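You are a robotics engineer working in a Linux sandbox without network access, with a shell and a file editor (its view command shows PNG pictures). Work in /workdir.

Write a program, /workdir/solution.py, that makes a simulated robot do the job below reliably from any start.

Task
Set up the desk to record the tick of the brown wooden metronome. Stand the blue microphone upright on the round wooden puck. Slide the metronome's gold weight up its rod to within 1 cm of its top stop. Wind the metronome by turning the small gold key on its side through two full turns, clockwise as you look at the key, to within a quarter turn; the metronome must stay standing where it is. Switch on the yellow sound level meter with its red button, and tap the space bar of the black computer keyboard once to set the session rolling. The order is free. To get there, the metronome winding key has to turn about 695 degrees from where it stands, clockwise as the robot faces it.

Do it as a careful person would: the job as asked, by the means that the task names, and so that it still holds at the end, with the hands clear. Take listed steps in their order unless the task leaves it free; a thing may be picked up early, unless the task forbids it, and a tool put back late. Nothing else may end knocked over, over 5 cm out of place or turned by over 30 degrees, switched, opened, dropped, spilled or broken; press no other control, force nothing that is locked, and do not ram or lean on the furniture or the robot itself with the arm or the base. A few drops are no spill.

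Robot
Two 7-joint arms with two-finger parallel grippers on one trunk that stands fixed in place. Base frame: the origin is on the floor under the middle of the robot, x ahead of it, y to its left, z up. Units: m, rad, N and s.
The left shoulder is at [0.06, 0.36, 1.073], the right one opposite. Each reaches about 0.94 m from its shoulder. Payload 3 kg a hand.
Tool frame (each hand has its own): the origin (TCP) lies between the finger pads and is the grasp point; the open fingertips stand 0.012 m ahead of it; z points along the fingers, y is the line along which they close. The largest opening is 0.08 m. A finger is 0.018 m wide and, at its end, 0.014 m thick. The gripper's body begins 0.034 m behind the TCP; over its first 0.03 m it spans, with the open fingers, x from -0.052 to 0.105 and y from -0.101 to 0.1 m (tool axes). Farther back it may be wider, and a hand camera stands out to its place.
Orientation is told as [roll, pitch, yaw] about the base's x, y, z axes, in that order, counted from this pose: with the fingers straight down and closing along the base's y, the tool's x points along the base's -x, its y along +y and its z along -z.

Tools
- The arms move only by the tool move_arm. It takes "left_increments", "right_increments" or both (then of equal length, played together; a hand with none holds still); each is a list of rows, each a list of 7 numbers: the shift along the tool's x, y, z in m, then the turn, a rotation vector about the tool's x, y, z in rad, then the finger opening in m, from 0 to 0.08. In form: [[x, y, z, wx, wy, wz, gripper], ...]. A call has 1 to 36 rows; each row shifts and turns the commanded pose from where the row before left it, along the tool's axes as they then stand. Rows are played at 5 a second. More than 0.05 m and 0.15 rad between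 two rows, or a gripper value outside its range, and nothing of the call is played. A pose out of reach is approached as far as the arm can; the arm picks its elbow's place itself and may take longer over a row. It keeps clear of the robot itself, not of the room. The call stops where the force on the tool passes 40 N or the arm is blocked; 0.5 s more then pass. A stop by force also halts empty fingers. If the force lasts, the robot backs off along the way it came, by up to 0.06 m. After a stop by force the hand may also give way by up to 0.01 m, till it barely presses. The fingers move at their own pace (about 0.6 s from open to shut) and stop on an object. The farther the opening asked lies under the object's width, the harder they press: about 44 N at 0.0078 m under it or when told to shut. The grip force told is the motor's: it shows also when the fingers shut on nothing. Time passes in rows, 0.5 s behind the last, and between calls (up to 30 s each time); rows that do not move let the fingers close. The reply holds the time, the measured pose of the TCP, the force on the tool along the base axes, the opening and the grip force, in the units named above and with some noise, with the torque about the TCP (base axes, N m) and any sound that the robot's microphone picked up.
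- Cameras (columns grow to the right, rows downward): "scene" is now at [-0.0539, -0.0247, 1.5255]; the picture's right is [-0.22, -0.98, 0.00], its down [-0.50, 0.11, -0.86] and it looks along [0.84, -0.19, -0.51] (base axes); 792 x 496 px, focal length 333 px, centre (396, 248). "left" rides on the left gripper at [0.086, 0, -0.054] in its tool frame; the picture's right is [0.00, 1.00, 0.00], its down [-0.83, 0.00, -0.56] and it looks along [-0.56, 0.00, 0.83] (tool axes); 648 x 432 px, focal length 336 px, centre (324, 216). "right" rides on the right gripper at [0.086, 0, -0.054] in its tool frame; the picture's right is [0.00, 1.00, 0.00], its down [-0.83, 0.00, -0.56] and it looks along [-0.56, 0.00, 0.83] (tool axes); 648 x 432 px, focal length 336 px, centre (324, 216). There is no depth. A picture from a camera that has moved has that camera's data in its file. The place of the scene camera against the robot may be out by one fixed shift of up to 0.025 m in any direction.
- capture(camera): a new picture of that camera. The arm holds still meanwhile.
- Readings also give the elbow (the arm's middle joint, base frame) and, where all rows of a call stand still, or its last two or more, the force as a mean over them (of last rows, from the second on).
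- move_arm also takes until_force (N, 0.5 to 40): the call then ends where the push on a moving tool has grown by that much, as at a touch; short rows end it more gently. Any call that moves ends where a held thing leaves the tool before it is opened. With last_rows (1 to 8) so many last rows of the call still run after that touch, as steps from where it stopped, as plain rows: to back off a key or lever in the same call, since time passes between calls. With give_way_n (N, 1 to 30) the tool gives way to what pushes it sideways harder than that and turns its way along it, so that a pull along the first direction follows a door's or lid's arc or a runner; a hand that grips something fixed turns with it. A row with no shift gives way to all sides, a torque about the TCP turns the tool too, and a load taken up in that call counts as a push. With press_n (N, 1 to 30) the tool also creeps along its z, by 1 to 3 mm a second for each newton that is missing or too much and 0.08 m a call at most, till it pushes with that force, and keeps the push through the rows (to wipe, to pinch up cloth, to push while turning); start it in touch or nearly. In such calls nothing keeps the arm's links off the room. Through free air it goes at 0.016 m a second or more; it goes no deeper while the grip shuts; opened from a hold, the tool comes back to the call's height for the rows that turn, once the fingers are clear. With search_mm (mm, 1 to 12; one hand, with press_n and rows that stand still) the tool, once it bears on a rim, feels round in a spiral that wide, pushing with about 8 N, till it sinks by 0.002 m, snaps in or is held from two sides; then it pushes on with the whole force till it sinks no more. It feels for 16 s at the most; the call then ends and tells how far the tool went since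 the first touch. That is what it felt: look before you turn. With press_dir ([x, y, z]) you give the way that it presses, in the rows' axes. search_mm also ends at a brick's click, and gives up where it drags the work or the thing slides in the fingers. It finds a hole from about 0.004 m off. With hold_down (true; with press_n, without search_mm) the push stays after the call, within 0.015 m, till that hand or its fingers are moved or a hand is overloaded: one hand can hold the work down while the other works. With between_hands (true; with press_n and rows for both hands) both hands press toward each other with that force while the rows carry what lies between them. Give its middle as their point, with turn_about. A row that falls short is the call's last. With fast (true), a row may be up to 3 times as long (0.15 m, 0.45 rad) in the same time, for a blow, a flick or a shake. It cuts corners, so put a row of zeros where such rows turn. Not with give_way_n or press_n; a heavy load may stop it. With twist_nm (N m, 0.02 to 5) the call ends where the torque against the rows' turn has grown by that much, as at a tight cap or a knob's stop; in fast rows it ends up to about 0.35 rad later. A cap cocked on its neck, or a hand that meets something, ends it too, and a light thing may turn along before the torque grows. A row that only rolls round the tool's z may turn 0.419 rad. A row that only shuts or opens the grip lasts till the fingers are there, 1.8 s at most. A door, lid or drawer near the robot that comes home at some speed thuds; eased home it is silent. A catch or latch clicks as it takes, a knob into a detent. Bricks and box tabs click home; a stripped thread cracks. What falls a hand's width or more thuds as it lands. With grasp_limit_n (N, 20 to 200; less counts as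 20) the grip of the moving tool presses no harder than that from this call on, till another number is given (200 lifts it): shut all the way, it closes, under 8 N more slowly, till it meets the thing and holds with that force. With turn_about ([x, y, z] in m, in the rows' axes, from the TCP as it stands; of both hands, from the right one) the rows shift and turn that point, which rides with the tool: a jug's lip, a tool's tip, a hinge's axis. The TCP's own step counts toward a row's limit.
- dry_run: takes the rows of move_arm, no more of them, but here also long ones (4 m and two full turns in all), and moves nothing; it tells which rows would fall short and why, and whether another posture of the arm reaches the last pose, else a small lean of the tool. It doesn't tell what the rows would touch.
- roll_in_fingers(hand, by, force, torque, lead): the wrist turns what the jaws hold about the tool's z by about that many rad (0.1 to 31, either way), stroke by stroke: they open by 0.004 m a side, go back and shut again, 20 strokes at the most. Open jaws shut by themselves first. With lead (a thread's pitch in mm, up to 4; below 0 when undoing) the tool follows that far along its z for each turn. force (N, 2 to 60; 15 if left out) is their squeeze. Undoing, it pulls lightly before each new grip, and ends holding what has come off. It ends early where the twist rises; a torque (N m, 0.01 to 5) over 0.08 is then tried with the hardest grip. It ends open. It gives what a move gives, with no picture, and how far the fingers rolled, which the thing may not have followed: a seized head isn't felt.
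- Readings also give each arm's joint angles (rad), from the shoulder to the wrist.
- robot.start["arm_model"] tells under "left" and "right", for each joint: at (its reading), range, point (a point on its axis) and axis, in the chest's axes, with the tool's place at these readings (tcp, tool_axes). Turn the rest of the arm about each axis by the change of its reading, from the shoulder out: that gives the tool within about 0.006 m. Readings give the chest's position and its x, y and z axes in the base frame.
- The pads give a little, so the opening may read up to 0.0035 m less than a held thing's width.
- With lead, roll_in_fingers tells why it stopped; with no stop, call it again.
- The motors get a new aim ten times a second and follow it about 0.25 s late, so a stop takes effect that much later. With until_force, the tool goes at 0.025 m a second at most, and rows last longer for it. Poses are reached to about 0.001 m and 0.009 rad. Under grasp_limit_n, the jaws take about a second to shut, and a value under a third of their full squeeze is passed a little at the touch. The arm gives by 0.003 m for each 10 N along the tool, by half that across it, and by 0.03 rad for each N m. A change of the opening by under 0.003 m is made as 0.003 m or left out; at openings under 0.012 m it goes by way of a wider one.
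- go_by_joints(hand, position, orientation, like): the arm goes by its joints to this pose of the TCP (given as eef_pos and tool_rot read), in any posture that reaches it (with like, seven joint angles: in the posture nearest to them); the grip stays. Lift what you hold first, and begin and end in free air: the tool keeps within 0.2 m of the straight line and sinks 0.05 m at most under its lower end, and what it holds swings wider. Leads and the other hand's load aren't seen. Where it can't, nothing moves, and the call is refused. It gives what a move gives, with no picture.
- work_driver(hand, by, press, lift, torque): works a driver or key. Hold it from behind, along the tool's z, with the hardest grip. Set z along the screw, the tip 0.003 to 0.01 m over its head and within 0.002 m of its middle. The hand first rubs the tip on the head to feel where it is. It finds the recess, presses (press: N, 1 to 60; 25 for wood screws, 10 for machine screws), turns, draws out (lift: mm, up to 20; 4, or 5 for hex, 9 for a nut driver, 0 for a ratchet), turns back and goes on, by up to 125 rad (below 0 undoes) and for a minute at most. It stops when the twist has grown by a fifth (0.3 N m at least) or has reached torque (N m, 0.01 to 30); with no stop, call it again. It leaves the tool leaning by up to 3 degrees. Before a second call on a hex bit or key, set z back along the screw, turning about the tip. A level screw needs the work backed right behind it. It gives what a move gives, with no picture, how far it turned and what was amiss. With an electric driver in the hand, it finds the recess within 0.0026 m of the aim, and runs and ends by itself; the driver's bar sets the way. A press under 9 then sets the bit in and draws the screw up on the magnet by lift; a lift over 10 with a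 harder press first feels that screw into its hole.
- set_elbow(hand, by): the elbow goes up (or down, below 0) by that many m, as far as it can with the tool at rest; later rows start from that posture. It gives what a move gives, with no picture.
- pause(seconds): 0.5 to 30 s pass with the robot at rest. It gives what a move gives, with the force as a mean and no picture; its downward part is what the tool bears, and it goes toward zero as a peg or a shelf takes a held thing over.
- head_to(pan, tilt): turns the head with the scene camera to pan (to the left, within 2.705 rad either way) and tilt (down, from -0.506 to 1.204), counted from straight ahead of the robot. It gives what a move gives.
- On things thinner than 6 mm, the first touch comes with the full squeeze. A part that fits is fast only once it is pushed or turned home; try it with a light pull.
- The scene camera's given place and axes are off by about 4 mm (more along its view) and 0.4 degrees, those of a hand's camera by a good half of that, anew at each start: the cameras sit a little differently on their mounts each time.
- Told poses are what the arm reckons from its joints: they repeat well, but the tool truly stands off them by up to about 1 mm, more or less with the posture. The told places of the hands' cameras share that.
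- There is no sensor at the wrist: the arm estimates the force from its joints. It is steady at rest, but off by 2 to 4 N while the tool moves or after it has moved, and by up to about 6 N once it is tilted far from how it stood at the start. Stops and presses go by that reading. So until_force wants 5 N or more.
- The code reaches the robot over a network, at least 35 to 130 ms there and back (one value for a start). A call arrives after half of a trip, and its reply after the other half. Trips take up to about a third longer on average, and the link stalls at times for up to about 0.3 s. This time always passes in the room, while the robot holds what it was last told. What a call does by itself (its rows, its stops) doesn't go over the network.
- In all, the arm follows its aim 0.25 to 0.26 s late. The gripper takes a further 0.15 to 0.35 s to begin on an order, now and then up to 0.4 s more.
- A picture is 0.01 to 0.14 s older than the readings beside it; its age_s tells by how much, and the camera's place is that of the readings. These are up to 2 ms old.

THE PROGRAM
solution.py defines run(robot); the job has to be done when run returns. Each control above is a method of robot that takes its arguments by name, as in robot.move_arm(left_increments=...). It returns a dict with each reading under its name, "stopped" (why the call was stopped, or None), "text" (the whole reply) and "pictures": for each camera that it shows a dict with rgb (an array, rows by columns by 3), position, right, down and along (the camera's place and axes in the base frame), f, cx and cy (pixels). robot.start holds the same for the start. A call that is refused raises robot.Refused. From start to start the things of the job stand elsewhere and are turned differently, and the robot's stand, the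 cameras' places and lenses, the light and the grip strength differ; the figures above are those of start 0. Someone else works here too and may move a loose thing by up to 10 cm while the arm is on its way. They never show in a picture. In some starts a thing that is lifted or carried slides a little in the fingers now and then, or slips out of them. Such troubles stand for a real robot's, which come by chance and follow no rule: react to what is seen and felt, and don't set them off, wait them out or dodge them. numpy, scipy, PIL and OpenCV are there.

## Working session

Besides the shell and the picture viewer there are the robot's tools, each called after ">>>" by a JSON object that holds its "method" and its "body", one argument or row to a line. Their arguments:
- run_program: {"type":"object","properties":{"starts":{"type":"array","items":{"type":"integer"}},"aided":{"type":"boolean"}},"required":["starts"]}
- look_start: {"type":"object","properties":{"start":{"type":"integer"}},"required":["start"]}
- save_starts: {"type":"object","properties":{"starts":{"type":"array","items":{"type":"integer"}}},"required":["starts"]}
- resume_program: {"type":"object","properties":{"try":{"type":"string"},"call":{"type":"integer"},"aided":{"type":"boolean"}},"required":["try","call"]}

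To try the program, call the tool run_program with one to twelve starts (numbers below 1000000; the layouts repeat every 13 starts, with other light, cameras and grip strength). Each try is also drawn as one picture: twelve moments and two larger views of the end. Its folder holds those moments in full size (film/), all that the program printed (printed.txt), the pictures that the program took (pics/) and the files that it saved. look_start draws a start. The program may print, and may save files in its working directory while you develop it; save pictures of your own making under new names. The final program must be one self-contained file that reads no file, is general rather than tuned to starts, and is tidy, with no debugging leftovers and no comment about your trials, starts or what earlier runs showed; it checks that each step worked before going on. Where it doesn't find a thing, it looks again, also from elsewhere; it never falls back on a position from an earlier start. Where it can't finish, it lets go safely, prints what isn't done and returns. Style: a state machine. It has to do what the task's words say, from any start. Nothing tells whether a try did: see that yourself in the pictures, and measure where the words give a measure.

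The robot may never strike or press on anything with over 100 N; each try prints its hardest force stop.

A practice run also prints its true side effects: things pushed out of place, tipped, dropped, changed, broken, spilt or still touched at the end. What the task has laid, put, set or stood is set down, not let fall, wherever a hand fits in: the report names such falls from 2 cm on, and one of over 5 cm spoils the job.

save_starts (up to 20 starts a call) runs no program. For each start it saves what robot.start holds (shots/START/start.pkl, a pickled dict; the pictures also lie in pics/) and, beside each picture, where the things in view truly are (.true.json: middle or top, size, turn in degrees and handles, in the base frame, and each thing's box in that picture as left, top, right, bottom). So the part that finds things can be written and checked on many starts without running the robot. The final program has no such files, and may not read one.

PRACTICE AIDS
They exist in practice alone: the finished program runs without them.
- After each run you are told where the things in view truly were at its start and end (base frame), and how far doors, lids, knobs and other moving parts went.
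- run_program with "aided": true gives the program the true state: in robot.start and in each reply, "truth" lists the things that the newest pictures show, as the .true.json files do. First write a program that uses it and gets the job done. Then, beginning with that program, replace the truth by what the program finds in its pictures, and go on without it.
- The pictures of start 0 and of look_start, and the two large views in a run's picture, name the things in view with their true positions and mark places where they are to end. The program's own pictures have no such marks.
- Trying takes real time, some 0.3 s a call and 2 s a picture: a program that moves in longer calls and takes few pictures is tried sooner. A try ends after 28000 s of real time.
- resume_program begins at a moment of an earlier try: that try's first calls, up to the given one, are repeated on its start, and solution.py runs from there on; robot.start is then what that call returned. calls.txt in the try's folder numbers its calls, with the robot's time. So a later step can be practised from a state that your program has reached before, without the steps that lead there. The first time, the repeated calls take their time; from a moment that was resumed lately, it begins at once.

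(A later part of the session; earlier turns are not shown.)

View /workdir/v/a.png

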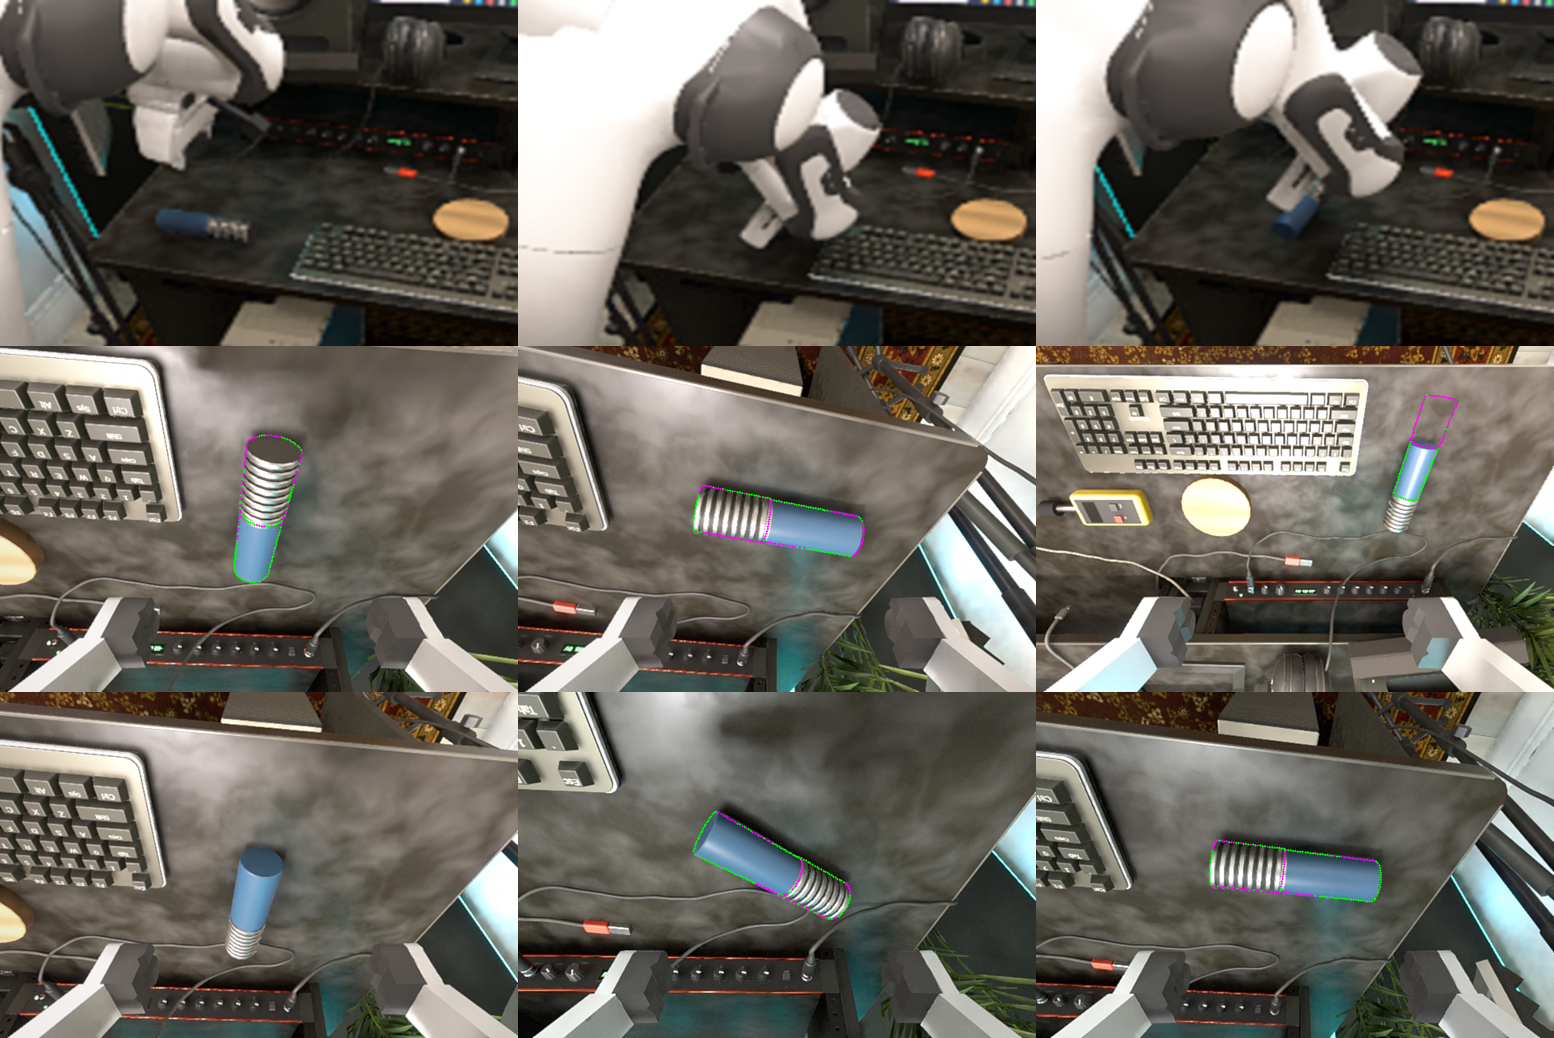

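```bash
cd /workdir/dev && ls && wc -l p*.py && cat build.sh && cat p1.py
```

```text
build.sh
cal1.py
data.py
e1.py
e2.py
e3.py
e4.py
ev.py
k2.py
kin.py
lib0.py
mont.py
mounts.pkl
p1.py
p2.py
p3.py
p4.py
p5.py
show.sh
sl.sh
t1.py
t10.py
t11.py
t12.py
t13.py
t14.py
t15.py
t16.py
t17.py
t18.py
t19.py
t2.py
t20.py
t3.py
t4.py
t5.py
t6.py
t7.py
t8.py
t9.py
tail.py
topple.py
u.py
  315 p1.py
   42 p2.py
  325 p3.py
  154 p4.py
  390 p5.py
 1226 total
#!/bin/sh
# build.sh dev|final
cd /workdir/dev
if [ "$1" = final ]; then cat p[0-9].py | grep -v 'DBG' > ../solution.py; else cat p[0-9].py tail.py > ../solution.py; fi
[ "$1" = fallback ] && echo "FALLBACK=True" >> ../solution.py
python3 -m py_compile ../solution.py && wc -l ../solution.py
"""Set up the desk for recording the metronome.

The right hand switches on the level meter, raises the metronome's weight and
winds its key. The left hand stands the microphone on the puck and taps the
space bar. Things are found by colour in the hand cameras' pictures and then
measured by fitting their known shapes to the edges in those pictures.
"""
import warnings
from collections import namedtuple
from contextlib import suppress

import cv2
import numpy as np
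from scipy import ndimage
from scipy.optimize import least_squares, minimize
from scipy.spatial import ConvexHull
from scipy.spatial.transform import Rotation

# ------------------------------------------------------------------ geometry

X, Y, UP = np.eye(3)
DESK = 0.76
WORKSPACE = ((0.45, 1.05), (-0.7, 0.7))


def unit(v):
    return np.asarray(v, float) / np.linalg.norm(v)


def turn(axis, angle):
    return Rotation.from_rotvec(np.asarray(axis) * angle).as_matrix()


def frame(z, x):
    """Tool axes with the fingers along z and the camera on the side of x."""
    z = unit(z)
    x = unit(x - z * np.dot(x, z))
    return np.column_stack([x, np.cross(z, x), z])


def heading(angle):
    return np.array([np.cos(angle), np.sin(angle), 0.0])


def bearing(v):
    return float(np.arctan2(v[1], v[0]))


def wrap(angle, period=2 * np.pi):
    return (angle + period / 2) % period - period / 2


def span(a, b):
    """Horizontal distance between two points."""
    return float(np.hypot(a[0] - b[0], a[1] - b[1]))


def place(pose, points):
    """Points of a thing's own frame in the base frame; pose is x, y, z, yaw."""
    return np.asarray(points) @ turn(UP, pose[3]).T + pose[:3]


def box(xs, ys, zs):
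    return np.array([[x, y, z] for z in zs for y in ys for x in xs], float)


def disc(radius, z, corners=24):
    a = np.linspace(0, 2 * np.pi, corners, endpoint=False)
    return np.column_stack([radius * np.cos(a), radius * np.sin(a), np.full(corners, z)])


def border(xs, ys, z=0.0, count=10):
    """Points round a rectangle."""
    return np.vstack([box(np.linspace(*xs, count), ys, (z,)), box(xs, np.linspace(*ys, count), (z,))])


def drum(radius, low, high):
    return np.vstack([disc(radius, low), disc(radius, high)])


# -------------------------------------------------------------------- vision

# A convex piece of a thing: its corners, the colour direction in which it
# stands out from its surroundings (None: any), and the radius of its rounding.
Part = namedtuple("Part", "corners tint rounding", defaults=(None, 0.0))


class View:
    """A picture with its camera's place and axes (right, down, along)."""

    def __init__(self, picture, eye, axes, hidden=()):
        self.rgb = picture["rgb"].astype(np.float32)
        self.eye, self.axes, self.f = eye, axes, picture["f"]
        self.centre = np.array([picture["cx"], picture["cy"]]) - 0.5
        self.size = self.rgb.shape[:2]
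        self.free = ~self.cover(hidden)

    def depth(self, points):
        return np.maximum((np.asarray(points) - self.eye) @ self.axes[:, 2], 0.005)

    def project(self, points):
        across = (np.asarray(points) - self.eye) @ self.axes[:, :2]
        return self.centre + self.f * across / self.depth(points)[..., None]

    def on_plane(self, pixel, point, normal=UP):
        """Where the ray through a pixel meets a plane."""
        ray = self.axes @ np.append((pixel - self.centre) / self.f, 1.0)
        return self.eye + ray * np.dot(point - self.eye, normal) / np.dot(ray, normal)

    def sees(self, pixels):
        u, v = np.moveaxis(np.round(pixels).astype(int), -1, 0)
        inside = (u > 1) & (v > 1) & (u < self.size[1] - 2) & (v < self.size[0] - 2)
        return inside & self.free[v * inside, u * inside]

    def read(self, pixels, image=None):
        """Values of the picture, or of an image of its size, at these pixels."""
        image = self.rgb if image is None else image.astype(np.float32)
        grid = np.asarray(pixels, np.float32).reshape(-1, pixels.shape[-2], 2)
        values = cv2.remap(image, grid, None, cv2.INTER_LINEAR, borderMode=cv2.BORDER_REPLICATE)
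        return values.reshape(pixels.shape[:-1] + image.shape[2:])

    def cover(self, parts):
        """The pixels that these parts cover."""
        mask = np.zeros(self.size, np.uint8)
        for part in parts:
            pixels = np.clip(self.project(part.corners), -2000, 2000)
            cv2.fillConvexPoly(mask, cv2.convexHull(np.int32(pixels * 16)), 1, shift=4)
        return mask > 0


def blocked(eye, points, part):
    """Which points lie behind or inside a part, seen from the eye."""
    planes = ConvexHull(part.corners, qhull_options="QJ").equations
    start = planes[:, :3] @ eye + planes[:, 3] - part.rounding
    slope = (points - eye) @ planes[:, :3].T + 1e-12
    cross = -start / slope
    enter = np.where(slope < 0, cross, 0.0).max(1)
    leave = np.where(slope > 0, cross, np.inf).min(1)
    return (enter < leave) & (enter < 0.99)


class Outline:
    """Points along the visible outlines of some parts, and the edges near them."""

    def __init__(self, view, parts, reach):
        self.view = view
        picks, offset = [], 0
        for part in parts:
            picks.append(self.trace(part, [other for other in parts if other is not part], offset))
            offset += len(part.corners)
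        self.first, self.second, self.share, self.normals, self.tints, self.owner = (
            np.concatenate(column) for column in zip(*picks))
        self.rounding = np.concatenate([np.full(len(p.corners), p.rounding) for p in parts])[self.first]
        self.found = np.zeros(len(self.first), bool)
        self.edges = np.zeros((len(self.first), 2))
        if len(self.first):
            self.search(self.pixels(parts), reach)

    def trace(self, part, others, offset):
        view = self.view
        pixels = view.project(part.corners)
        ring = cv2.convexHull(pixels.astype(np.float32), returnPoints=False)[:, 0]
        following = np.roll(ring, -1)
        sides = pixels[following] - pixels[ring]
        lengths = np.linalg.norm(sides, axis=1) + 1e-9
        ends = np.cumsum(lengths)
        stations = np.linspace(0, ends[-1], int(np.clip(ends[-1] / 3, 12, 240)), endpoint=False) + 0.1
        side = np.minimum(np.searchsorted(ends, stations), len(ring) - 1)
        share = 1 - (ends[side] - stations) / lengths[side]
        first, second = ring[side], following[side]
        points = part.corners[first] + (part.corners[second] - part.corners[first]) * share[:, None]
        normals = sides[side][:, ::-1] * [1, -1] / lengths[side, None]
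        spots = view.project(points) + normals * (part.rounding * view.f / view.depth(points))[:, None]
        keep = view.sees(spots)
        for other in others:
            if other.tint is not None and other.tint == part.tint:
                keep &= view.read((spots + 2 * normals)[None], view.cover([other]))[0] < 0.1
            else:
                keep &= ~blocked(view.eye, points, other)
        tints = np.tile(part.tint or (0.0, 0.0, 0.0), (keep.sum(), 1))
        return (first[keep] + offset, second[keep] + offset, share[keep], normals[keep], tints,
                np.full(keep.sum(), offset))

    def pixels(self, parts):
        corners = np.vstack([part.corners for part in parts])
        points = corners[self.first] + (corners[self.second] - corners[self.first]) * self.share[:, None]
        swell = self.rounding * self.view.f / self.view.depth(points)
        return self.view.project(points) + self.normals * swell[:, None]

    def search(self, spots, reach):
        """Find the best colour step across the outline within reach pixels."""
        steps = np.arange(-reach - 1.5, reach + 1.51, 0.5)
        grid = spots[:, None] + steps[:, None] * self.normals[:, None]
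        along = (self.normals[:, ::-1] * [1, -1])[:, None]
        profile = sum(self.view.read(grid + k * along) for k in (-1.2, 0, 1.2)) / 3
        fall = profile[:, :-4] - profile[:, 4:]
        steps = steps[2:-2]
        strength = np.where(self.tints.any(1)[:, None], np.einsum("nsc,nc->ns", fall, self.tints),
                            np.linalg.norm(fall, axis=2) / 2)
        before, here, after = strength[:, :-2], strength[:, 1:-1], strength[:, 2:]
        peaks = np.where((here >= before) & (here > after), here, 0.0)
        best = np.argmax(np.sqrt(np.maximum(peaks, 0)) * np.exp(-0.5 * (steps[1:-1] / reach) ** 2), axis=1)
        at = np.arange(len(best)), best
        self.found = peaks[at] > 4.0
        bend = np.minimum(before[at] - 2 * here[at] + after[at], -1e-6)
        shift = steps[1:-1][best] + 0.25 * np.clip((before[at] - after[at]) / bend, -1, 1)
        self.edges = spots + shift[:, None] * self.normals

    def misses(self, parts):
        """How far each outline point lies from its edge, in pixels."""
        return np.sum((self.pixels(parts) - self.edges) * self.normals, axis=1)

    def hits(self, parts):
        return self.found & (np.abs(self.misses(parts)) < 1.2)


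def fit(views, shape, guess, spread, reaches=(8, 4, 2.5, 2)):
    """Fit shape(values) to the pictures' edges, starting from a guess that is good
    to about spread. Gives the values and the share of the outline that matches."""
    guess, spread = np.asarray(guess, float), np.asarray(spread, float)
    scaled = np.zeros(len(guess))
    for reach in reaches:
        outlines = [Outline(view, shape(guess + scaled * spread), reach) for view in views]

        def errors(trial):
            parts = shape(guess + trial * spread)
            misses = np.concatenate([o.misses(parts)[o.found] for o in outlines])
            return np.concatenate([0.5 * misses / (1 + (4 * misses / reach) ** 2) ** 0.35, trial])

        scaled = least_squares(errors, scaled, max_nfev=12, ftol=1e-4).x
    values = guess + scaled * spread
    hits = np.concatenate([o.hits(shape(values)) for o in outlines])
    return values, float(hits.sum() / max(len(hits), 20))


def blobs(view, mask, least):
    """The connected patches of a mask that have at least so many pixels."""
    count, labels, stats, centres = cv2.connectedComponentsWithStats(np.uint8(mask & view.free))
    order = 1 + np.argsort(-stats[1:count, cv2.CC_STAT_AREA])
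    return [(labels == k, centres[k]) for k in order[:10] if stats[k, cv2.CC_STAT_AREA] >= least]


def convex(patch):
    """A patch with its bays and holes filled."""
    hull = cv2.convexHull(np.int32(np.argwhere(patch)[:, ::-1]))
    return cv2.fillConvexPoly(np.zeros(patch.shape, np.uint8), hull, 1) > 0


def overlap(view, patch, parts):
    """How well a patch agrees with the parts that have the first part's colour."""
    drawn = view.cover([p for p in parts if p.tint == parts[0].tint]) & view.free
    drawn &= ~view.cover([p for p in parts if p.tint != parts[0].tint])
    return np.count_nonzero(drawn & patch) / max(np.count_nonzero(drawn | patch), 1)


def match(view, patch, shape, guesses, steps):
    """The values with which shape(values) covers a patch best, and how well."""
    guess = np.array(max(guesses, key=lambda g: overlap(view, patch, shape(np.array(g)))))
    if overlap(view, patch, shape(guess)) < 0.3:
        return guess, 0.0
    simplex = guess + np.vstack([np.zeros(len(steps)), np.diag(steps)])
    best = minimize(lambda values: -overlap(view, patch, shape(values)), guess, method="Nelder-Mead",
                    options={"initial_simplex": simplex, "xatol": 1e-3, "fatol": 2e-3, "maxfev": 120})
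    return best.x, -best.fun


def shade(view, image, parts):
    """The mean of an image of the picture's size over what these parts cover."""
    covered = view.cover(parts) & view.free
    return float(image[covered].sum() / max(covered.sum(), 1))


def colours(view, blur=1.0):
    """Hue in degrees, saturation (0 to 1) and value of each pixel, with the desk made grey."""
    rgb = cv2.GaussianBlur(view.rgb, (0, 0), blur)
    sample = rgb[::4, ::4][view.free[::4, ::4]]
    high, low = sample.max(1), sample.min(1)
    dull = sample[(high > 25) & (high < 190) & (low > 0.55 * high)]
    if len(dull) > 50:
        rgb = rgb / np.median(dull / dull.mean(1, keepdims=True), axis=0)
    hue, saturation, value = cv2.split(cv2.cvtColor(rgb, cv2.COLOR_RGB2HSV))
    return np.where(hue > 300, hue - 360, hue), saturation, value


def scan(view, image, level, marks, yaws):
    """Where on a level a flat pattern matches an image of the picture's size best.
    Each mark of the pattern is x, y and a weight. Gives the pose and its score."""
    cell = 0.002
    xs, ys = (np.arange(low, high, cell) for low, high in WORKSPACE)
    pixels = view.project(np.stack(np.broadcast_arrays(xs[:, None], ys, level), axis=-1))
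    flat = cv2.GaussianBlur(view.read(pixels, image) * view.sees(pixels), (0, 0), 0.8)
    best = (None, -np.inf)
    for yaw in yaws:
        cells = np.round(marks[:, :2] @ turn(UP, yaw)[:2, :2].T / cell).astype(int)
        half = np.abs(cells).max(0)
        kernel = np.zeros(2 * half + 1, np.float32)
        np.add.at(kernel, tuple((cells + half).T), marks[:, 2])
        scores = cv2.filter2D(flat, -1, kernel, borderType=cv2.BORDER_CONSTANT)
        i, j = np.unravel_index(np.argmax(scores), scores.shape)
        if scores[i, j] > best[1]:
            best = (np.array([xs[i], ys[j], level, yaw]), float(scores[i, j]))
    return best


def pattern(plus, minus):
    """Marks that score the mean over one set of points less that over another."""
    return np.vstack([np.column_stack([points[:, :2], np.full(len(points), sign / len(points))])
                      for points, sign in ((plus, 1), (minus, -1))])


def tidy(mask, close=3, drop=3):
    mask = cv2.morphologyEx(np.uint8(mask), cv2.MORPH_CLOSE, np.ones((close, close), np.uint8))
    return cv2.morphologyEx(mask, cv2.MORPH_OPEN, np.ones((drop, drop), np.uint8)) > 0
```

```bash
cd /workdir/dev && cat p2.py p3.py
```

```text
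# ------------------------------------------------------------------- gripper

DOWN = frame(-UP, -X)
WIDE = 0.08
BRIGHT = (0.33, 0.33, 0.33)
# A finger in the tool frame, y counted from its pad: the two white faces that
# the hand camera sees, and the room that the whole finger takes.
FINGER_FACES = (
    np.array([[0.009, 0.0138, 0.0101], [0.009, 0.0087, 0.0104], [0.009, 0.0089, -0.005],
              [0.009, 0.0139, -0.005]]),
    np.array([[0.009, 0.0152, -0.005], [0.009, 0.0077, -0.005], [-0.009, 0.0076, -0.0051],
              [-0.009, 0.0114, -0.0125], [0.009, 0.0236, -0.0175]]))
FINGER_ROOM = (
    box((-0.010, 0.010), (-0.002, 0.015), (-0.007, 0.012)),
    np.vstack([box((-0.010, 0.010), (0.006, 0.017), (-0.004,)), box((-0.012, 0.012), (0.018, 0.037), (-0.034,))]))


def finger_parts(pieces, opening, tcp=np.zeros(3), axes=np.eye(3)):
    return [Part(((piece + [0, opening / 2, 0]) * [1, side, 1]) @ axes.T + tcp, BRIGHT)
            for side in (1, -1) for piece in pieces]


def measure_mount(picture, eye, axes, opening):
    """A hand camera's true place and axes in the tool frame, from the rough ones
    and where it sees its own fingers; and the share of their outline that matches."""
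    view = View(picture, eye, axes)
    faces = finger_parts(FINGER_FACES, opening)

    def corrected(error):
        return eye + axes @ error[:3], axes @ Rotation.from_rotvec(error[3:]).as_matrix()

    def shape(error):
        true_eye, true_axes = corrected(error)
        return [face._replace(corners=(face.corners - true_eye) @ true_axes @ axes.T + eye) for face in faces]

    spread = [0.002, 0.002, 0.003] + [0.003] * 3
    rough = [fit([view], shape, [0, down, along, 0, 0, 0], spread, (14, 8, 4, 2))
             for down, along in ((0, 0), (0, 0.005), (0, -0.005), (0.003, 0), (-0.003, 0))]
    error, share = fit([view], shape, max(rough, key=lambda r: r[1])[0] * [1, 1, 1, 0, 0, 0], spread, (3, 2, 2))
    return corrected(error), share


# -------------------------------------------------------------------- things
#
# Every finder takes a view and gives the thing's pose, or None.

BROWN, GOLD, BLUE = (0.9, -0.4, -0.5), (0.4, 0.35, -0.45), (-0.7, 0.0, 0.7)
RED, DARK = (0.7, -0.35, -0.35), (-0.4, -0.4, 0.1)


def placed(pose, parts):
    return [part._replace(corners=place(pose, part.corners)) for part in parts]


# The metronome's frame: origin under the key's axis, which runs along x with the
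# key at -x; the rod stands before the face at +y.
METRONOME = (
    Part(np.vstack([box((-0.0525, 0.0525), (-0.0395, 0.038), (0.002,)),
                    box((-0.014, 0.014), (0.006, 0.038), (0.198,))]), BROWN, 0.002),
    Part(box((-0.0525, 0.0525), (0.038, 0.058), (0.002, 0.034)), BROWN, 0.002))
SCALE_CARD = Part(box((-0.011, 0.011), (0.0402, 0.0405), (0.066, 0.185)), BRIGHT)
ROD_PIVOT = np.array([0.0, 0.051, 0.042])
WEIGHT = np.vstack([box((-half, half), (-0.005, 0.005), (z,)) for half, z in ((0.0095, 0.008), (0.0056, -0.007))])
WEIGHT_TOP_STOP = 0.134
KEY_AXIS = np.array([0.0, 0.0, 0.03])
KEY_WING = box((-0.0825, -0.068), (-0.013, 0.013), (-0.0015, 0.0015))
KEY_STEM = drum(0.002, -0.068, -0.049)[:, ::-1]
POSE_SPREAD = (0.004, 0.004, 0.0015, 0.04)


def weight_part(pose, swing, height):
    """The weight at a height along the rod, which leans by swing."""
    return Part(place(pose, (WEIGHT + height * UP) @ turn(Y, swing).T + ROD_PIVOT), GOLD)


def key_parts(pose, angle):
    return [Part(place(pose, piece @ turn(X, angle).T + KEY_AXIS), GOLD) for piece in (KEY_WING, KEY_STEM)]


def gold_mask(view, wood):
    """What is clearly yellower than the pixels of the metronome's wood, or glints."""
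    red, green, blue = np.moveaxis(cv2.GaussianBlur(view.rgb, (0, 0), 0.8), 2, 0)
    yellowness = (green + 18) / (blue + 18)
    glinting = (red > 235) & (green > 215) & (blue < green - 15)
    usual = np.median(yellowness[wood]) if wood.any() else np.inf
    return (yellowness > 1.22 * usual) & (red > green) | glinting


def find_metronome(view):
    hue, saturation, value = colours(view)
    reddish = (hue > -10) & (hue < 32) & (value > 18)
    brown = ndimage.binary_propagation(tidy(reddish & (saturation > 0.25), 3, 5),
                                       mask=tidy(reddish & (saturation > 0.12), 3, 5))
    whole = (Part(np.vstack([part.corners for part in METRONOME])),)

    def shape(values, parts=METRONOME):
        return placed(np.insert(values, 2, DESK), parts)

    best = (None, 0.0)
    for patch, centre in blobs(view, brown, 500):
        filled, gold = convex(patch) & view.free, gold_mask(view, patch)
        middle = view.on_plane(centre, (DESK + 0.09) * UP)
        for yaw in np.arange(4) * np.pi / 2:
            guesses = [(*(middle - 0.015 * heading(a + np.pi / 2))[:2], a) for a in yaw + np.array([-0.5, 0, 0.5])]
            values, covered = match(view, filled, lambda v: shape(v, whole), guesses, (0.01, 0.01, 0.2))
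            if covered > 0.65:
                values, share = fit([view], shape, values, (0.008, 0.008, 0.15), (8, 5, 3, 2))
                pose = np.insert(values, 2, DESK)
                key = shade(view, gold, key_parts(pose, 0.0))
                if share > 0.45 and key > 0.2 and covered + share + key > best[1]:
                    best = (np.append(pose[:3], wrap(pose[3])), covered + share + key)
                    DBG.update(covered=covered, share=share, key=key)
    return best[0]


def gold_within(view, pose, room):
    """The gold inside a room of the metronome's frame."""
    gold = gold_mask(view, view.cover(placed(pose, METRONOME)) & view.free)
    return gold & view.cover([Part(place(pose, room))]) & view.free


def find_weight(view, pose):
    """The metronome's pose, the rod's swing and the weight's height along the rod."""
    pose, _ = fit([view], lambda p: placed(p, METRONOME + (SCALE_CARD,)), pose, POSE_SPREAD, (12, 6, 3))
    gold = gold_within(view, pose, box((-0.03, 0.03), (0.05,), (0.08, 0.19)))
    best = (None, 0.45)
    for patch, centre in blobs(view, tidy(gold, 5, 3), 60):
        offset = view.on_plane(centre, place(pose, ROD_PIVOT), turn(UP, pose[3]) @ Y) - place(pose, ROD_PIVOT)
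        guess = (np.arctan2(offset @ heading(pose[3]), offset[2]), np.linalg.norm(offset))
        found = match(view, patch, lambda v: [weight_part(pose, *v)], [guess], (0.02, 0.002))
        best = max(best, found, key=lambda r: r[1])
    if best[0] is None:
        return None

    def shape(values):
        return placed(values[:4], METRONOME + (SCALE_CARD,)) + [weight_part(values[:4], *values[4:])]

    values, share = fit([view], shape, [*pose, *best[0]], POSE_SPREAD + (0.02, 0.002), (4, 3, 2))
    DBG.update(covered=best[1], share=share)
    return (values[:4], *values[4:]) if share > 0.35 else None


def find_key(views, pose):
    """The metronome's pose and the angle of the key's wing from level, within half a turn."""
    pose, _ = fit(views, lambda p: placed(p, METRONOME), pose, POSE_SPREAD, (16, 8, 4, 3))
    sweep = drum(0.017, -0.086, -0.049)[:, ::-1] + KEY_AXIS
    patches = [tidy(gold_within(view, pose, sweep), 3, 2) for view in views]

    def agreement(angle):
        return np.mean([overlap(view, patch, key_parts(pose, angle)) for view, patch in zip(views, patches)])

    def shape(values):
        return placed(values[:4], METRONOME) + key_parts(values[:4], values[4])

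    angle = max(np.radians(np.arange(0, 180, 4)), key=agreement)
    values, share = fit(views, shape, [*pose, angle], POSE_SPREAD + (0.1,), (4, 3, 2))
    pose, angle = values[:4], values[4]
    DBG.update(covered=agreement(angle), share=share)
    return (pose, angle) if agreement(angle) > 0.4 and share > 0.35 else None


# The level meter's frame: origin on top of the red button, the display at -y.
METER_PLATE = Part(box((-0.0365, 0.0125), (-0.063, 0.035), (-0.0045,)), DARK)
METER_BUTTON = Part(box((-0.007, 0.007), (-0.006, 0.006), (-0.004, 0.0)), RED)
METER_RIM = pattern(border((-0.0395, 0.0155), (-0.0665, 0.0385)),
                    np.vstack([border((-0.031, 0.007), (-0.058, 0.030)), border((-0.052, 0.028), (-0.079, 0.051))]))
BUTTON_HEIGHT = 0.034


def redness(view, points):
    red, green, _ = view.read(view.project(points)[None])[0].mean(0)
    return (red - green) / (red + green + 1)


def find_meter(view):
    hue, saturation, value = colours(view, 0.7)
    yellow = (hue > 35) & (hue < 70) & (saturation > 0.35) & (value > 70)
    rim = yellow | (view.rgb[..., :2].min(2) > 200)
    pose, score = scan(view, rim, DESK + BUTTON_HEIGHT - 0.005, METER_RIM, np.radians(np.arange(0, 180, 4)))
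    if score < 0.4:
        return None
    pose[2] = DESK + BUTTON_HEIGHT
    opposite = np.append(place(pose, (-0.024, -0.028, 0)), pose[3] + np.pi)
    pose = max(pose, opposite, key=lambda p: redness(view, place(p, disc(0.003, 0))))

    def shape(values):
        return placed(values, (METER_PLATE, METER_BUTTON))

    pose, share = fit([view], shape, pose, (0.003, 0.003, 0.001, 0.05), (5, 3, 2))
    red = redness(view, place(pose, disc(0.003, 0))) - redness(view, place(pose, disc(0.003, 0) - 0.024 * X))
    return pose if share > 0.5 and red > 0.04 else None


def display_glow(view, meter):
    """How much brighter the meter's display is than the plate beside it."""
    def brightness(ys):
        points = place(meter, box(np.linspace(-0.028, 0.005, 12), ys, (-0.004,)))
        return np.percentile(view.read(view.project(points)[None])[..., 1], 70)

    return brightness(np.linspace(-0.049, -0.035, 6)) / (brightness((-0.024, -0.02)) + 1)


# The puck's frame: origin in the middle of its top.
PUCK_RADIUS, PUCK_HEIGHT = 0.06, 0.02
PUCK_RIM = pattern(np.vstack([disc(PUCK_RADIUS - 0.005, 0, 48), disc(PUCK_RADIUS - 0.02, 0)]),
                   disc(PUCK_RADIUS + 0.007, 0, 48))


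def pale_wood(view):
    red, _, blue = np.moveaxis(view.rgb, 2, 0)
    return np.clip((red - 2 * np.maximum(blue - red, 0) - 70) / 130, 0, 1)


def puck_top(centre):
    return Part(disc(PUCK_RADIUS, 0, 36) + [*centre[:2], DESK + PUCK_HEIGHT], BRIGHT)


def find_puck(view):
    pose, score = scan(view, pale_wood(view), DESK + PUCK_HEIGHT, PUCK_RIM, (0.0,))
    values, share = fit([view], lambda centre: [puck_top(centre)], pose[:2], (0.004, 0.004), (6, 4, 3))
    DBG.update(score=score,share=share)
    return np.append(values, pose[2]) if score > 0.25 and share > 0.35 else None


# The keyboard's frame: origin on top of the space bar, x toward the further rows.
# Each row lists its keys' widths from the left, with the gaps as negative widths.
KEY_PITCH, KEY_HEIGHT = 0.0187, 0.03
KEY_ROWS = {
    0: [1.25] * 3 + [6.25] + [1.25] * 4 + [-0.25, 1, 1, 1, -0.25, 2, 1],
    1: [2.25] + [1] * 10 + [2.75, -1.25, 1, -1.25, 1, 1, 1],
    2: [1.75] + [1] * 11 + [2.25, -3.5, 1, 1, 1],
    3: [1.5] + [1] * 12 + [1.5, -0.25, 1, 1, 1, -0.25, 1, 1, 1],
    4: [1] * 13 + [2, -0.25, 1, 1, 1, -0.25, 1, 1, 1, 1],
    5.25: [1, -1] + [1] * 4 + [-0.5] + [1] * 4 + [-0.5] + [1] * 4 + [-0.25, 1, 1, 1]}
KEYS = [(row * KEY_PITCH, (6.875 - end) * KEY_PITCH, (6.875 - end + width) * KEY_PITCH)
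        for row, widths in KEY_ROWS.items() for width, end in zip(widths, np.cumsum(np.abs(widths))) if width > 0]
KEYBOARD_EXTENT = ((-0.025, 0.12), (-0.305, 0.14))


def key_points(ahead):
    """Points across all key tops, so far ahead of their middles."""
    return np.vstack([box((x + ahead,), np.arange(right + 0.0063, left - 0.005, 0.006), (0,)) for x, right, left in KEYS])


def find_keyboard(view):
    """The keys' tops are brighter than their flanks, with or without glare."""
    white = np.log(view.rgb.min(2) + 12)
    relief = np.tanh(3 * (white - cv2.GaussianBlur(white, (0, 0), 0.005 * view.f / (view.eye[2] - DESK))))
    flanks = np.vstack([box((x - 0.002, x + 0.002), (right + 0.002, left - 0.002), (0,)) for x, right, left in KEYS])
    marks = pattern(np.vstack([key_points(-0.004), key_points(0.003)]), np.vstack([key_points(-0.0085), flanks]))
    pose, score = scan(view, relief, DESK + KEY_HEIGHT, marks, np.radians(np.arange(-45, 45, 0.75)))
    brinks = pattern(key_points(-0.005), key_points(-0.008))

    def shifted(change):
        return pose + [0.001 * change[0], 0, 0, 0.005 * change[1]]

    def mismatch(change):
        pixels = view.project(place(shifted(change), brinks * [1, 1, 0]))
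        return -np.sum(view.read(pixels[None], relief)[0] * view.sees(pixels) * brinks[:, 2])

    change = minimize(mismatch, np.zeros(2), method="Nelder-Mead",
                      options={"initial_simplex": np.vstack([np.zeros(2), np.eye(2)]), "xatol": 0.05}).x
    DBG.update(score=score, change=change)
    return shifted(change) if score > 0.2 else None


# The microphone: the middle of its foot, and the direction from there to its head.
Microphone = namedtuple("Microphone", "foot axis")
MIC_RADIUS, MIC_BODY, MIC_HEIGHT = 0.021, 0.089, 0.151
MIC_RANGE = ((0.52, 1.0), (-0.15, 0.55))


def mic_parts(mic):
    axes = frame(mic.axis, np.array([0.6, 0.5, 0.4]))
    return [Part(drum(MIC_RADIUS - 0.001, 0, MIC_BODY) @ axes.T + mic.foot, BLUE),
            Part(drum(MIC_RADIUS, MIC_BODY, MIC_HEIGHT) @ axes.T + mic.foot, BRIGHT)]


def standing(values, level=DESK):
    return Microphone(np.array([*values, level]), UP)


def lying(values):
    axis = heading(values[2])
    return Microphone(np.array([*values[:2], DESK + MIC_RADIUS]) - axis * MIC_BODY / 2, axis)


def middle_of(mic):
    return mic.foot + mic.axis * MIC_HEIGHT / 2


def blue_mask(view, least_hue=195, least_saturation=0.25):
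    hue, saturation, value = colours(view)
    return tidy((hue > least_hue) & (hue < 250) & (saturation > least_saturation) & (value > 20), 5, 3)


def microphones_on_desk(view):
    """Matches, standing or lying, each with the share of its outline that fits. The
    narrower sense of blue parts the microphone from a screen's light on the desk."""
    for patch, centre in blobs(view, blue_mask(view), 120) + blobs(view, blue_mask(view, 206, 0.33), 120):
        feet = [view.on_plane(centre, (DESK + z) * UP)[:2] for z in (0.02, 0.045, 0.07)]
        middle = view.on_plane(centre, (DESK + MIC_RADIUS) * UP)[:2]
        tries = [(standing, feet, (0.005, 0.005))]
        tries += [(lying, [(*middle, a + half) for a in np.arange(0, np.pi, 0.26)], (0.005, 0.005, 0.15))
                  for half in (0, np.pi)]
        for posture, guesses, steps in tries:
            def shape(values):
                return mic_parts(posture(values))

            values, covered = match(view, patch, shape, guesses, steps)
            if covered > 0.55:
                values, share = fit([view], shape, values, steps, (6, 4, 3))
                if share > 0.4:
                    yield posture(values), (covered + share) / 2


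def microphones_on_puck(view, puck):
    """Matches standing there, known by their outline and the wood that they hide, as the puck tints the blue."""
    top, wood = view.cover([puck_top(puck)]) & view.free, pale_wood(view)
    if not top.any():
        return

    def shape(values):
        return [part._replace(tint=None) for part in mic_parts(standing(values, puck[2]))]

    def hiding(values):
        return np.sum(np.percentile(wood[top], 70) / 2 - wood[view.cover(shape(values)) & top]) / top.sum()

    guesses = np.vstack([np.zeros(3), disc(0.018, 0, 6), disc(0.038, 0, 12)])[:, :2] + puck[:2]
    for guess in sorted(guesses, key=hiding)[-5:]:
        values, share = fit([view], shape, guess, (0.008, 0.008), (12, 8, 5, 3))
        if share > 0.6 and hiding(values) > 0.01:
            yield standing(values, puck[2]), share


def find_microphone(view, puck):
    def plausible(mic):
        in_range = all(low < v < high for v, (low, high) in zip(middle_of(mic), MIC_RANGE))
        borne = mic.axis[2] < 0.5 or (span(mic.foot, puck) < PUCK_RADIUS) == (mic.foot[2] > DESK)
        return in_range and borne and view.sees(view.project(mic.foot + mic.axis * (MIC_BODY + 0.01)))

    matches = [found for found in (*microphones_on_puck(view, puck), *microphones_on_desk(view)) if plausible(found[0])]
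    DBG.update(scores=[m[1] for m in matches])
    return max(matches, key=lambda found: found[1])[0] if matches else None


def find_held_microphone(view, mic, tcp, axes):
    """The microphone in the fingers, where it may have slid and tilted since it was mic."""
    def moved(values):
        slide, shift, tilt = values
        swing = turn(axes[:, 1], tilt)
        offset = mic.foot - tcp - slide * mic.axis + shift * np.cross(axes[:, 1], mic.axis)
        return Microphone(tcp + swing @ offset, swing @ mic.axis)

    def shape(values):
        return mic_parts(moved(values))

    steps = (0.003, 0.002, 0.04)
    guesses = [np.zeros(3)]
    for patch, _ in blobs(view, blue_mask(view), 800)[:1]:
        trials = [(slide, 0, tilt) for slide in (0, 0.01, 0.02) for tilt in (-0.3, -0.15, 0, 0.15, 0.3)]
        guesses.append(match(view, patch, shape, trials, steps)[0])
    values, share = max((fit([view], shape, guess, steps, (8, 4, 3)) for guess in guesses), key=lambda r: r[1])
    DBG.update(share=share, values=values)
    return moved(values) if share > 0.35 else None
```

```bash
cd /workdir/dev && cat p4.py
```

```text
# --------------------------------------------------------------------- hands

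class Setback(Exception):
    """A step did not go as planned."""


def need(condition, complaint):
    if not condition:
        raise Setback(complaint)


def sighted(thing, name):
    """What a finder gave, unless that is nothing."""
    need(thing is not None, f"the {name} is out of sight")
    return thing


def leaning(direction, lean, camera_side):
    """Tool axes with the fingers leaning from straight down toward a direction; the
    camera is on that side of the hand (+1) or on the other (-1)."""
    toward = heading(direction)
    return frame(toward * np.sin(lean) - UP * np.cos(lean), camera_side * toward)


class Hand:
    """One arm with its gripper and camera. It remembers the stations in free air
    by which it left home, so that it can always return the same way."""

    def __init__(self, robot, side, home, lookouts):
        self.robot, self.side = robot, side
        self.home, self.lookouts = np.array(home), np.array(lookouts)
        self.opening = WIDE
        self.stations = []
        self.note(robot.start)
        self.usual_joints = list(robot.start[side + "_joint angles"])
        picture = robot.start["pictures"][side]
        camera_axes = np.column_stack([picture[k] for k in ("right", "down", "along")])
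        self.told_mount = self.axes.T @ (picture["position"] - self.tcp), self.axes.T @ camera_axes
        self.mount, self.mount_share = self.told_mount, 0.4
        self.calibrate(picture)

    def note(self, reply):
        self.tcp = np.array(reply[self.side + "_eef_pos"])
        self.axes = Rotation.from_euler("xyz", reply[self.side + "_tool_rot"]).as_matrix() @ DOWN
        self.width = reply[self.side + "_gripper_width"]
        return reply

    def calibrate(self, picture):
        if self.mount_share < 0.78 and self.width > WIDE - 0.002:
            mount, share = measure_mount(picture, *self.told_mount, self.width)
            if share > self.mount_share:
                self.mount, self.mount_share = mount, share

    def look(self, hidden=()):
        picture = self.robot.capture(camera=self.side)["pictures"][self.side]
        self.calibrate(picture)
        fingers = finger_parts(FINGER_ROOM, self.width, self.tcp, self.axes)
        return View(picture, self.tcp + self.axes @ self.mount[0], self.axes @ self.mount[1], [*fingers, *hidden])

    def rows(self, poses, step, swing=0.14):
        """Rows that take the tool in straight lines through these poses."""
        tcp, axes, rows = self.tcp, self.axes, []
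        for position, target in poses:
            shift, twist = position - tcp, Rotation.from_matrix(axes.T @ target).as_rotvec()
            count = int(max(np.linalg.norm(shift) / step, np.linalg.norm(twist) / swing)) + 1
            for k in range(count):
                now = axes @ Rotation.from_rotvec(twist * k / count).as_matrix()
                rows.append([*(now.T @ shift / count).tolist(), *(twist / count).tolist(), self.opening])
            tcp, axes = position, target
        return rows

    def still(self, count):
        return [[0.0] * 6 + [self.opening]] * count

    def play(self, rows, **options):
        for start in range(0, len(rows), 36):
            reply = self.note(self.robot.move_arm(**{self.side + "_increments": rows[start:start + 36]}, **options))
            if reply["stopped"]:
                break
        return reply

    def arrived(self, position, axes):
        return (np.linalg.norm(self.tcp - position) < 0.005
                and Rotation.from_matrix(self.axes.T @ axes).magnitude() < 0.04)

    def follow(self, poses, step=0.04, swing=0.14, **options):
        for rows in (lambda: self.rows(poses, step, swing), lambda: self.rows(poses[-1:], 0.01, 0.05)):
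            stopped = self.play(rows() + self.still(2), **options)["stopped"]
            need(not stopped, f"the {self.side} hand was {stopped}")
            if self.arrived(*poses[-1]):
                return
        raise Setback(f"the {self.side} hand does not reach {np.round(poses[-1][0], 3)}")

    def go(self, position, axes=None, **options):
        self.follow([(position, self.axes if axes is None else axes)], **options)

    def travel(self, *poses):
        """Go on through stations in free air."""
        for pose in poses:
            self.go(*pose, step=0.025)
            self.stations.append(pose)

    def back_off(self, distance):
        self.go(self.tcp - distance * self.axes[:, 2], step=0.012)

    def feel(self, position, step, force):
        """Go toward a position, as far as nothing is in the way."""
        self.play(self.rows([(position, self.axes)], step) + self.still(2), until_force=force)

    def change_posture(self, position, axes, joints):
        """Go by the joints into the posture nearest to the given one, if need be
        by way of a place a little off the goal."""
        with warnings.catch_warnings():
            warnings.simplefilter("ignore")
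            angles = Rotation.from_matrix(axes @ DOWN.T).as_euler("xyz")
        for detour in (0 * UP, 0.04 * UP, 0.02 * UP - 0.04 * X, 0.08 * UP - 0.04 * Y, 0.06 * UP + 0.04 * Y):
            with suppress(self.robot.Refused):
                reply = self.note(self.robot.go_by_joints(hand=self.side, position=(position + detour).tolist(),
                                                          orientation=angles.tolist(), like=list(joints)))
                need(not reply["stopped"], f"the {self.side} arm was {reply['stopped']}")
                return
        raise Setback(f"the {self.side} arm finds no way into the posture")

    def grip(self, opening, **options):
        self.opening = opening
        self.play(self.still(4), **options)

    def press(self, depth, force):
        """Push down by up to depth until the force is met, and lift off at once.
        Tells whether something clicked."""
        down = self.rows([(self.tcp - depth * UP, self.axes)], 0.002)
        lift = [[*(self.axes.T @ UP * 0.012).tolist(), 0.0, 0.0, 0.0, self.opening]] * 2
        return "click" in self.play(down + lift, until_force=force, last_rows=2)["text"]

    def retreat(self):
        """Return home by the stations."""
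        if self.stations:
            self.go(self.stations[-1][0], step=0.02)
        self.opening = WIDE
        if self.stations or not self.arrived(self.home, DOWN):
            self.follow([*self.stations[::-1], (self.home, DOWN)])
        self.stations = []

    def search(self, finder, name):
        """Look from one lookout after another until the finder finds its thing."""
        for lookout in self.lookouts:
            if not self.arrived(lookout, DOWN):
                self.go(lookout, DOWN)
            found = finder(self.look())
            if found is not None:
                return found
        raise Setback(f"the {name} is nowhere to be seen")
```

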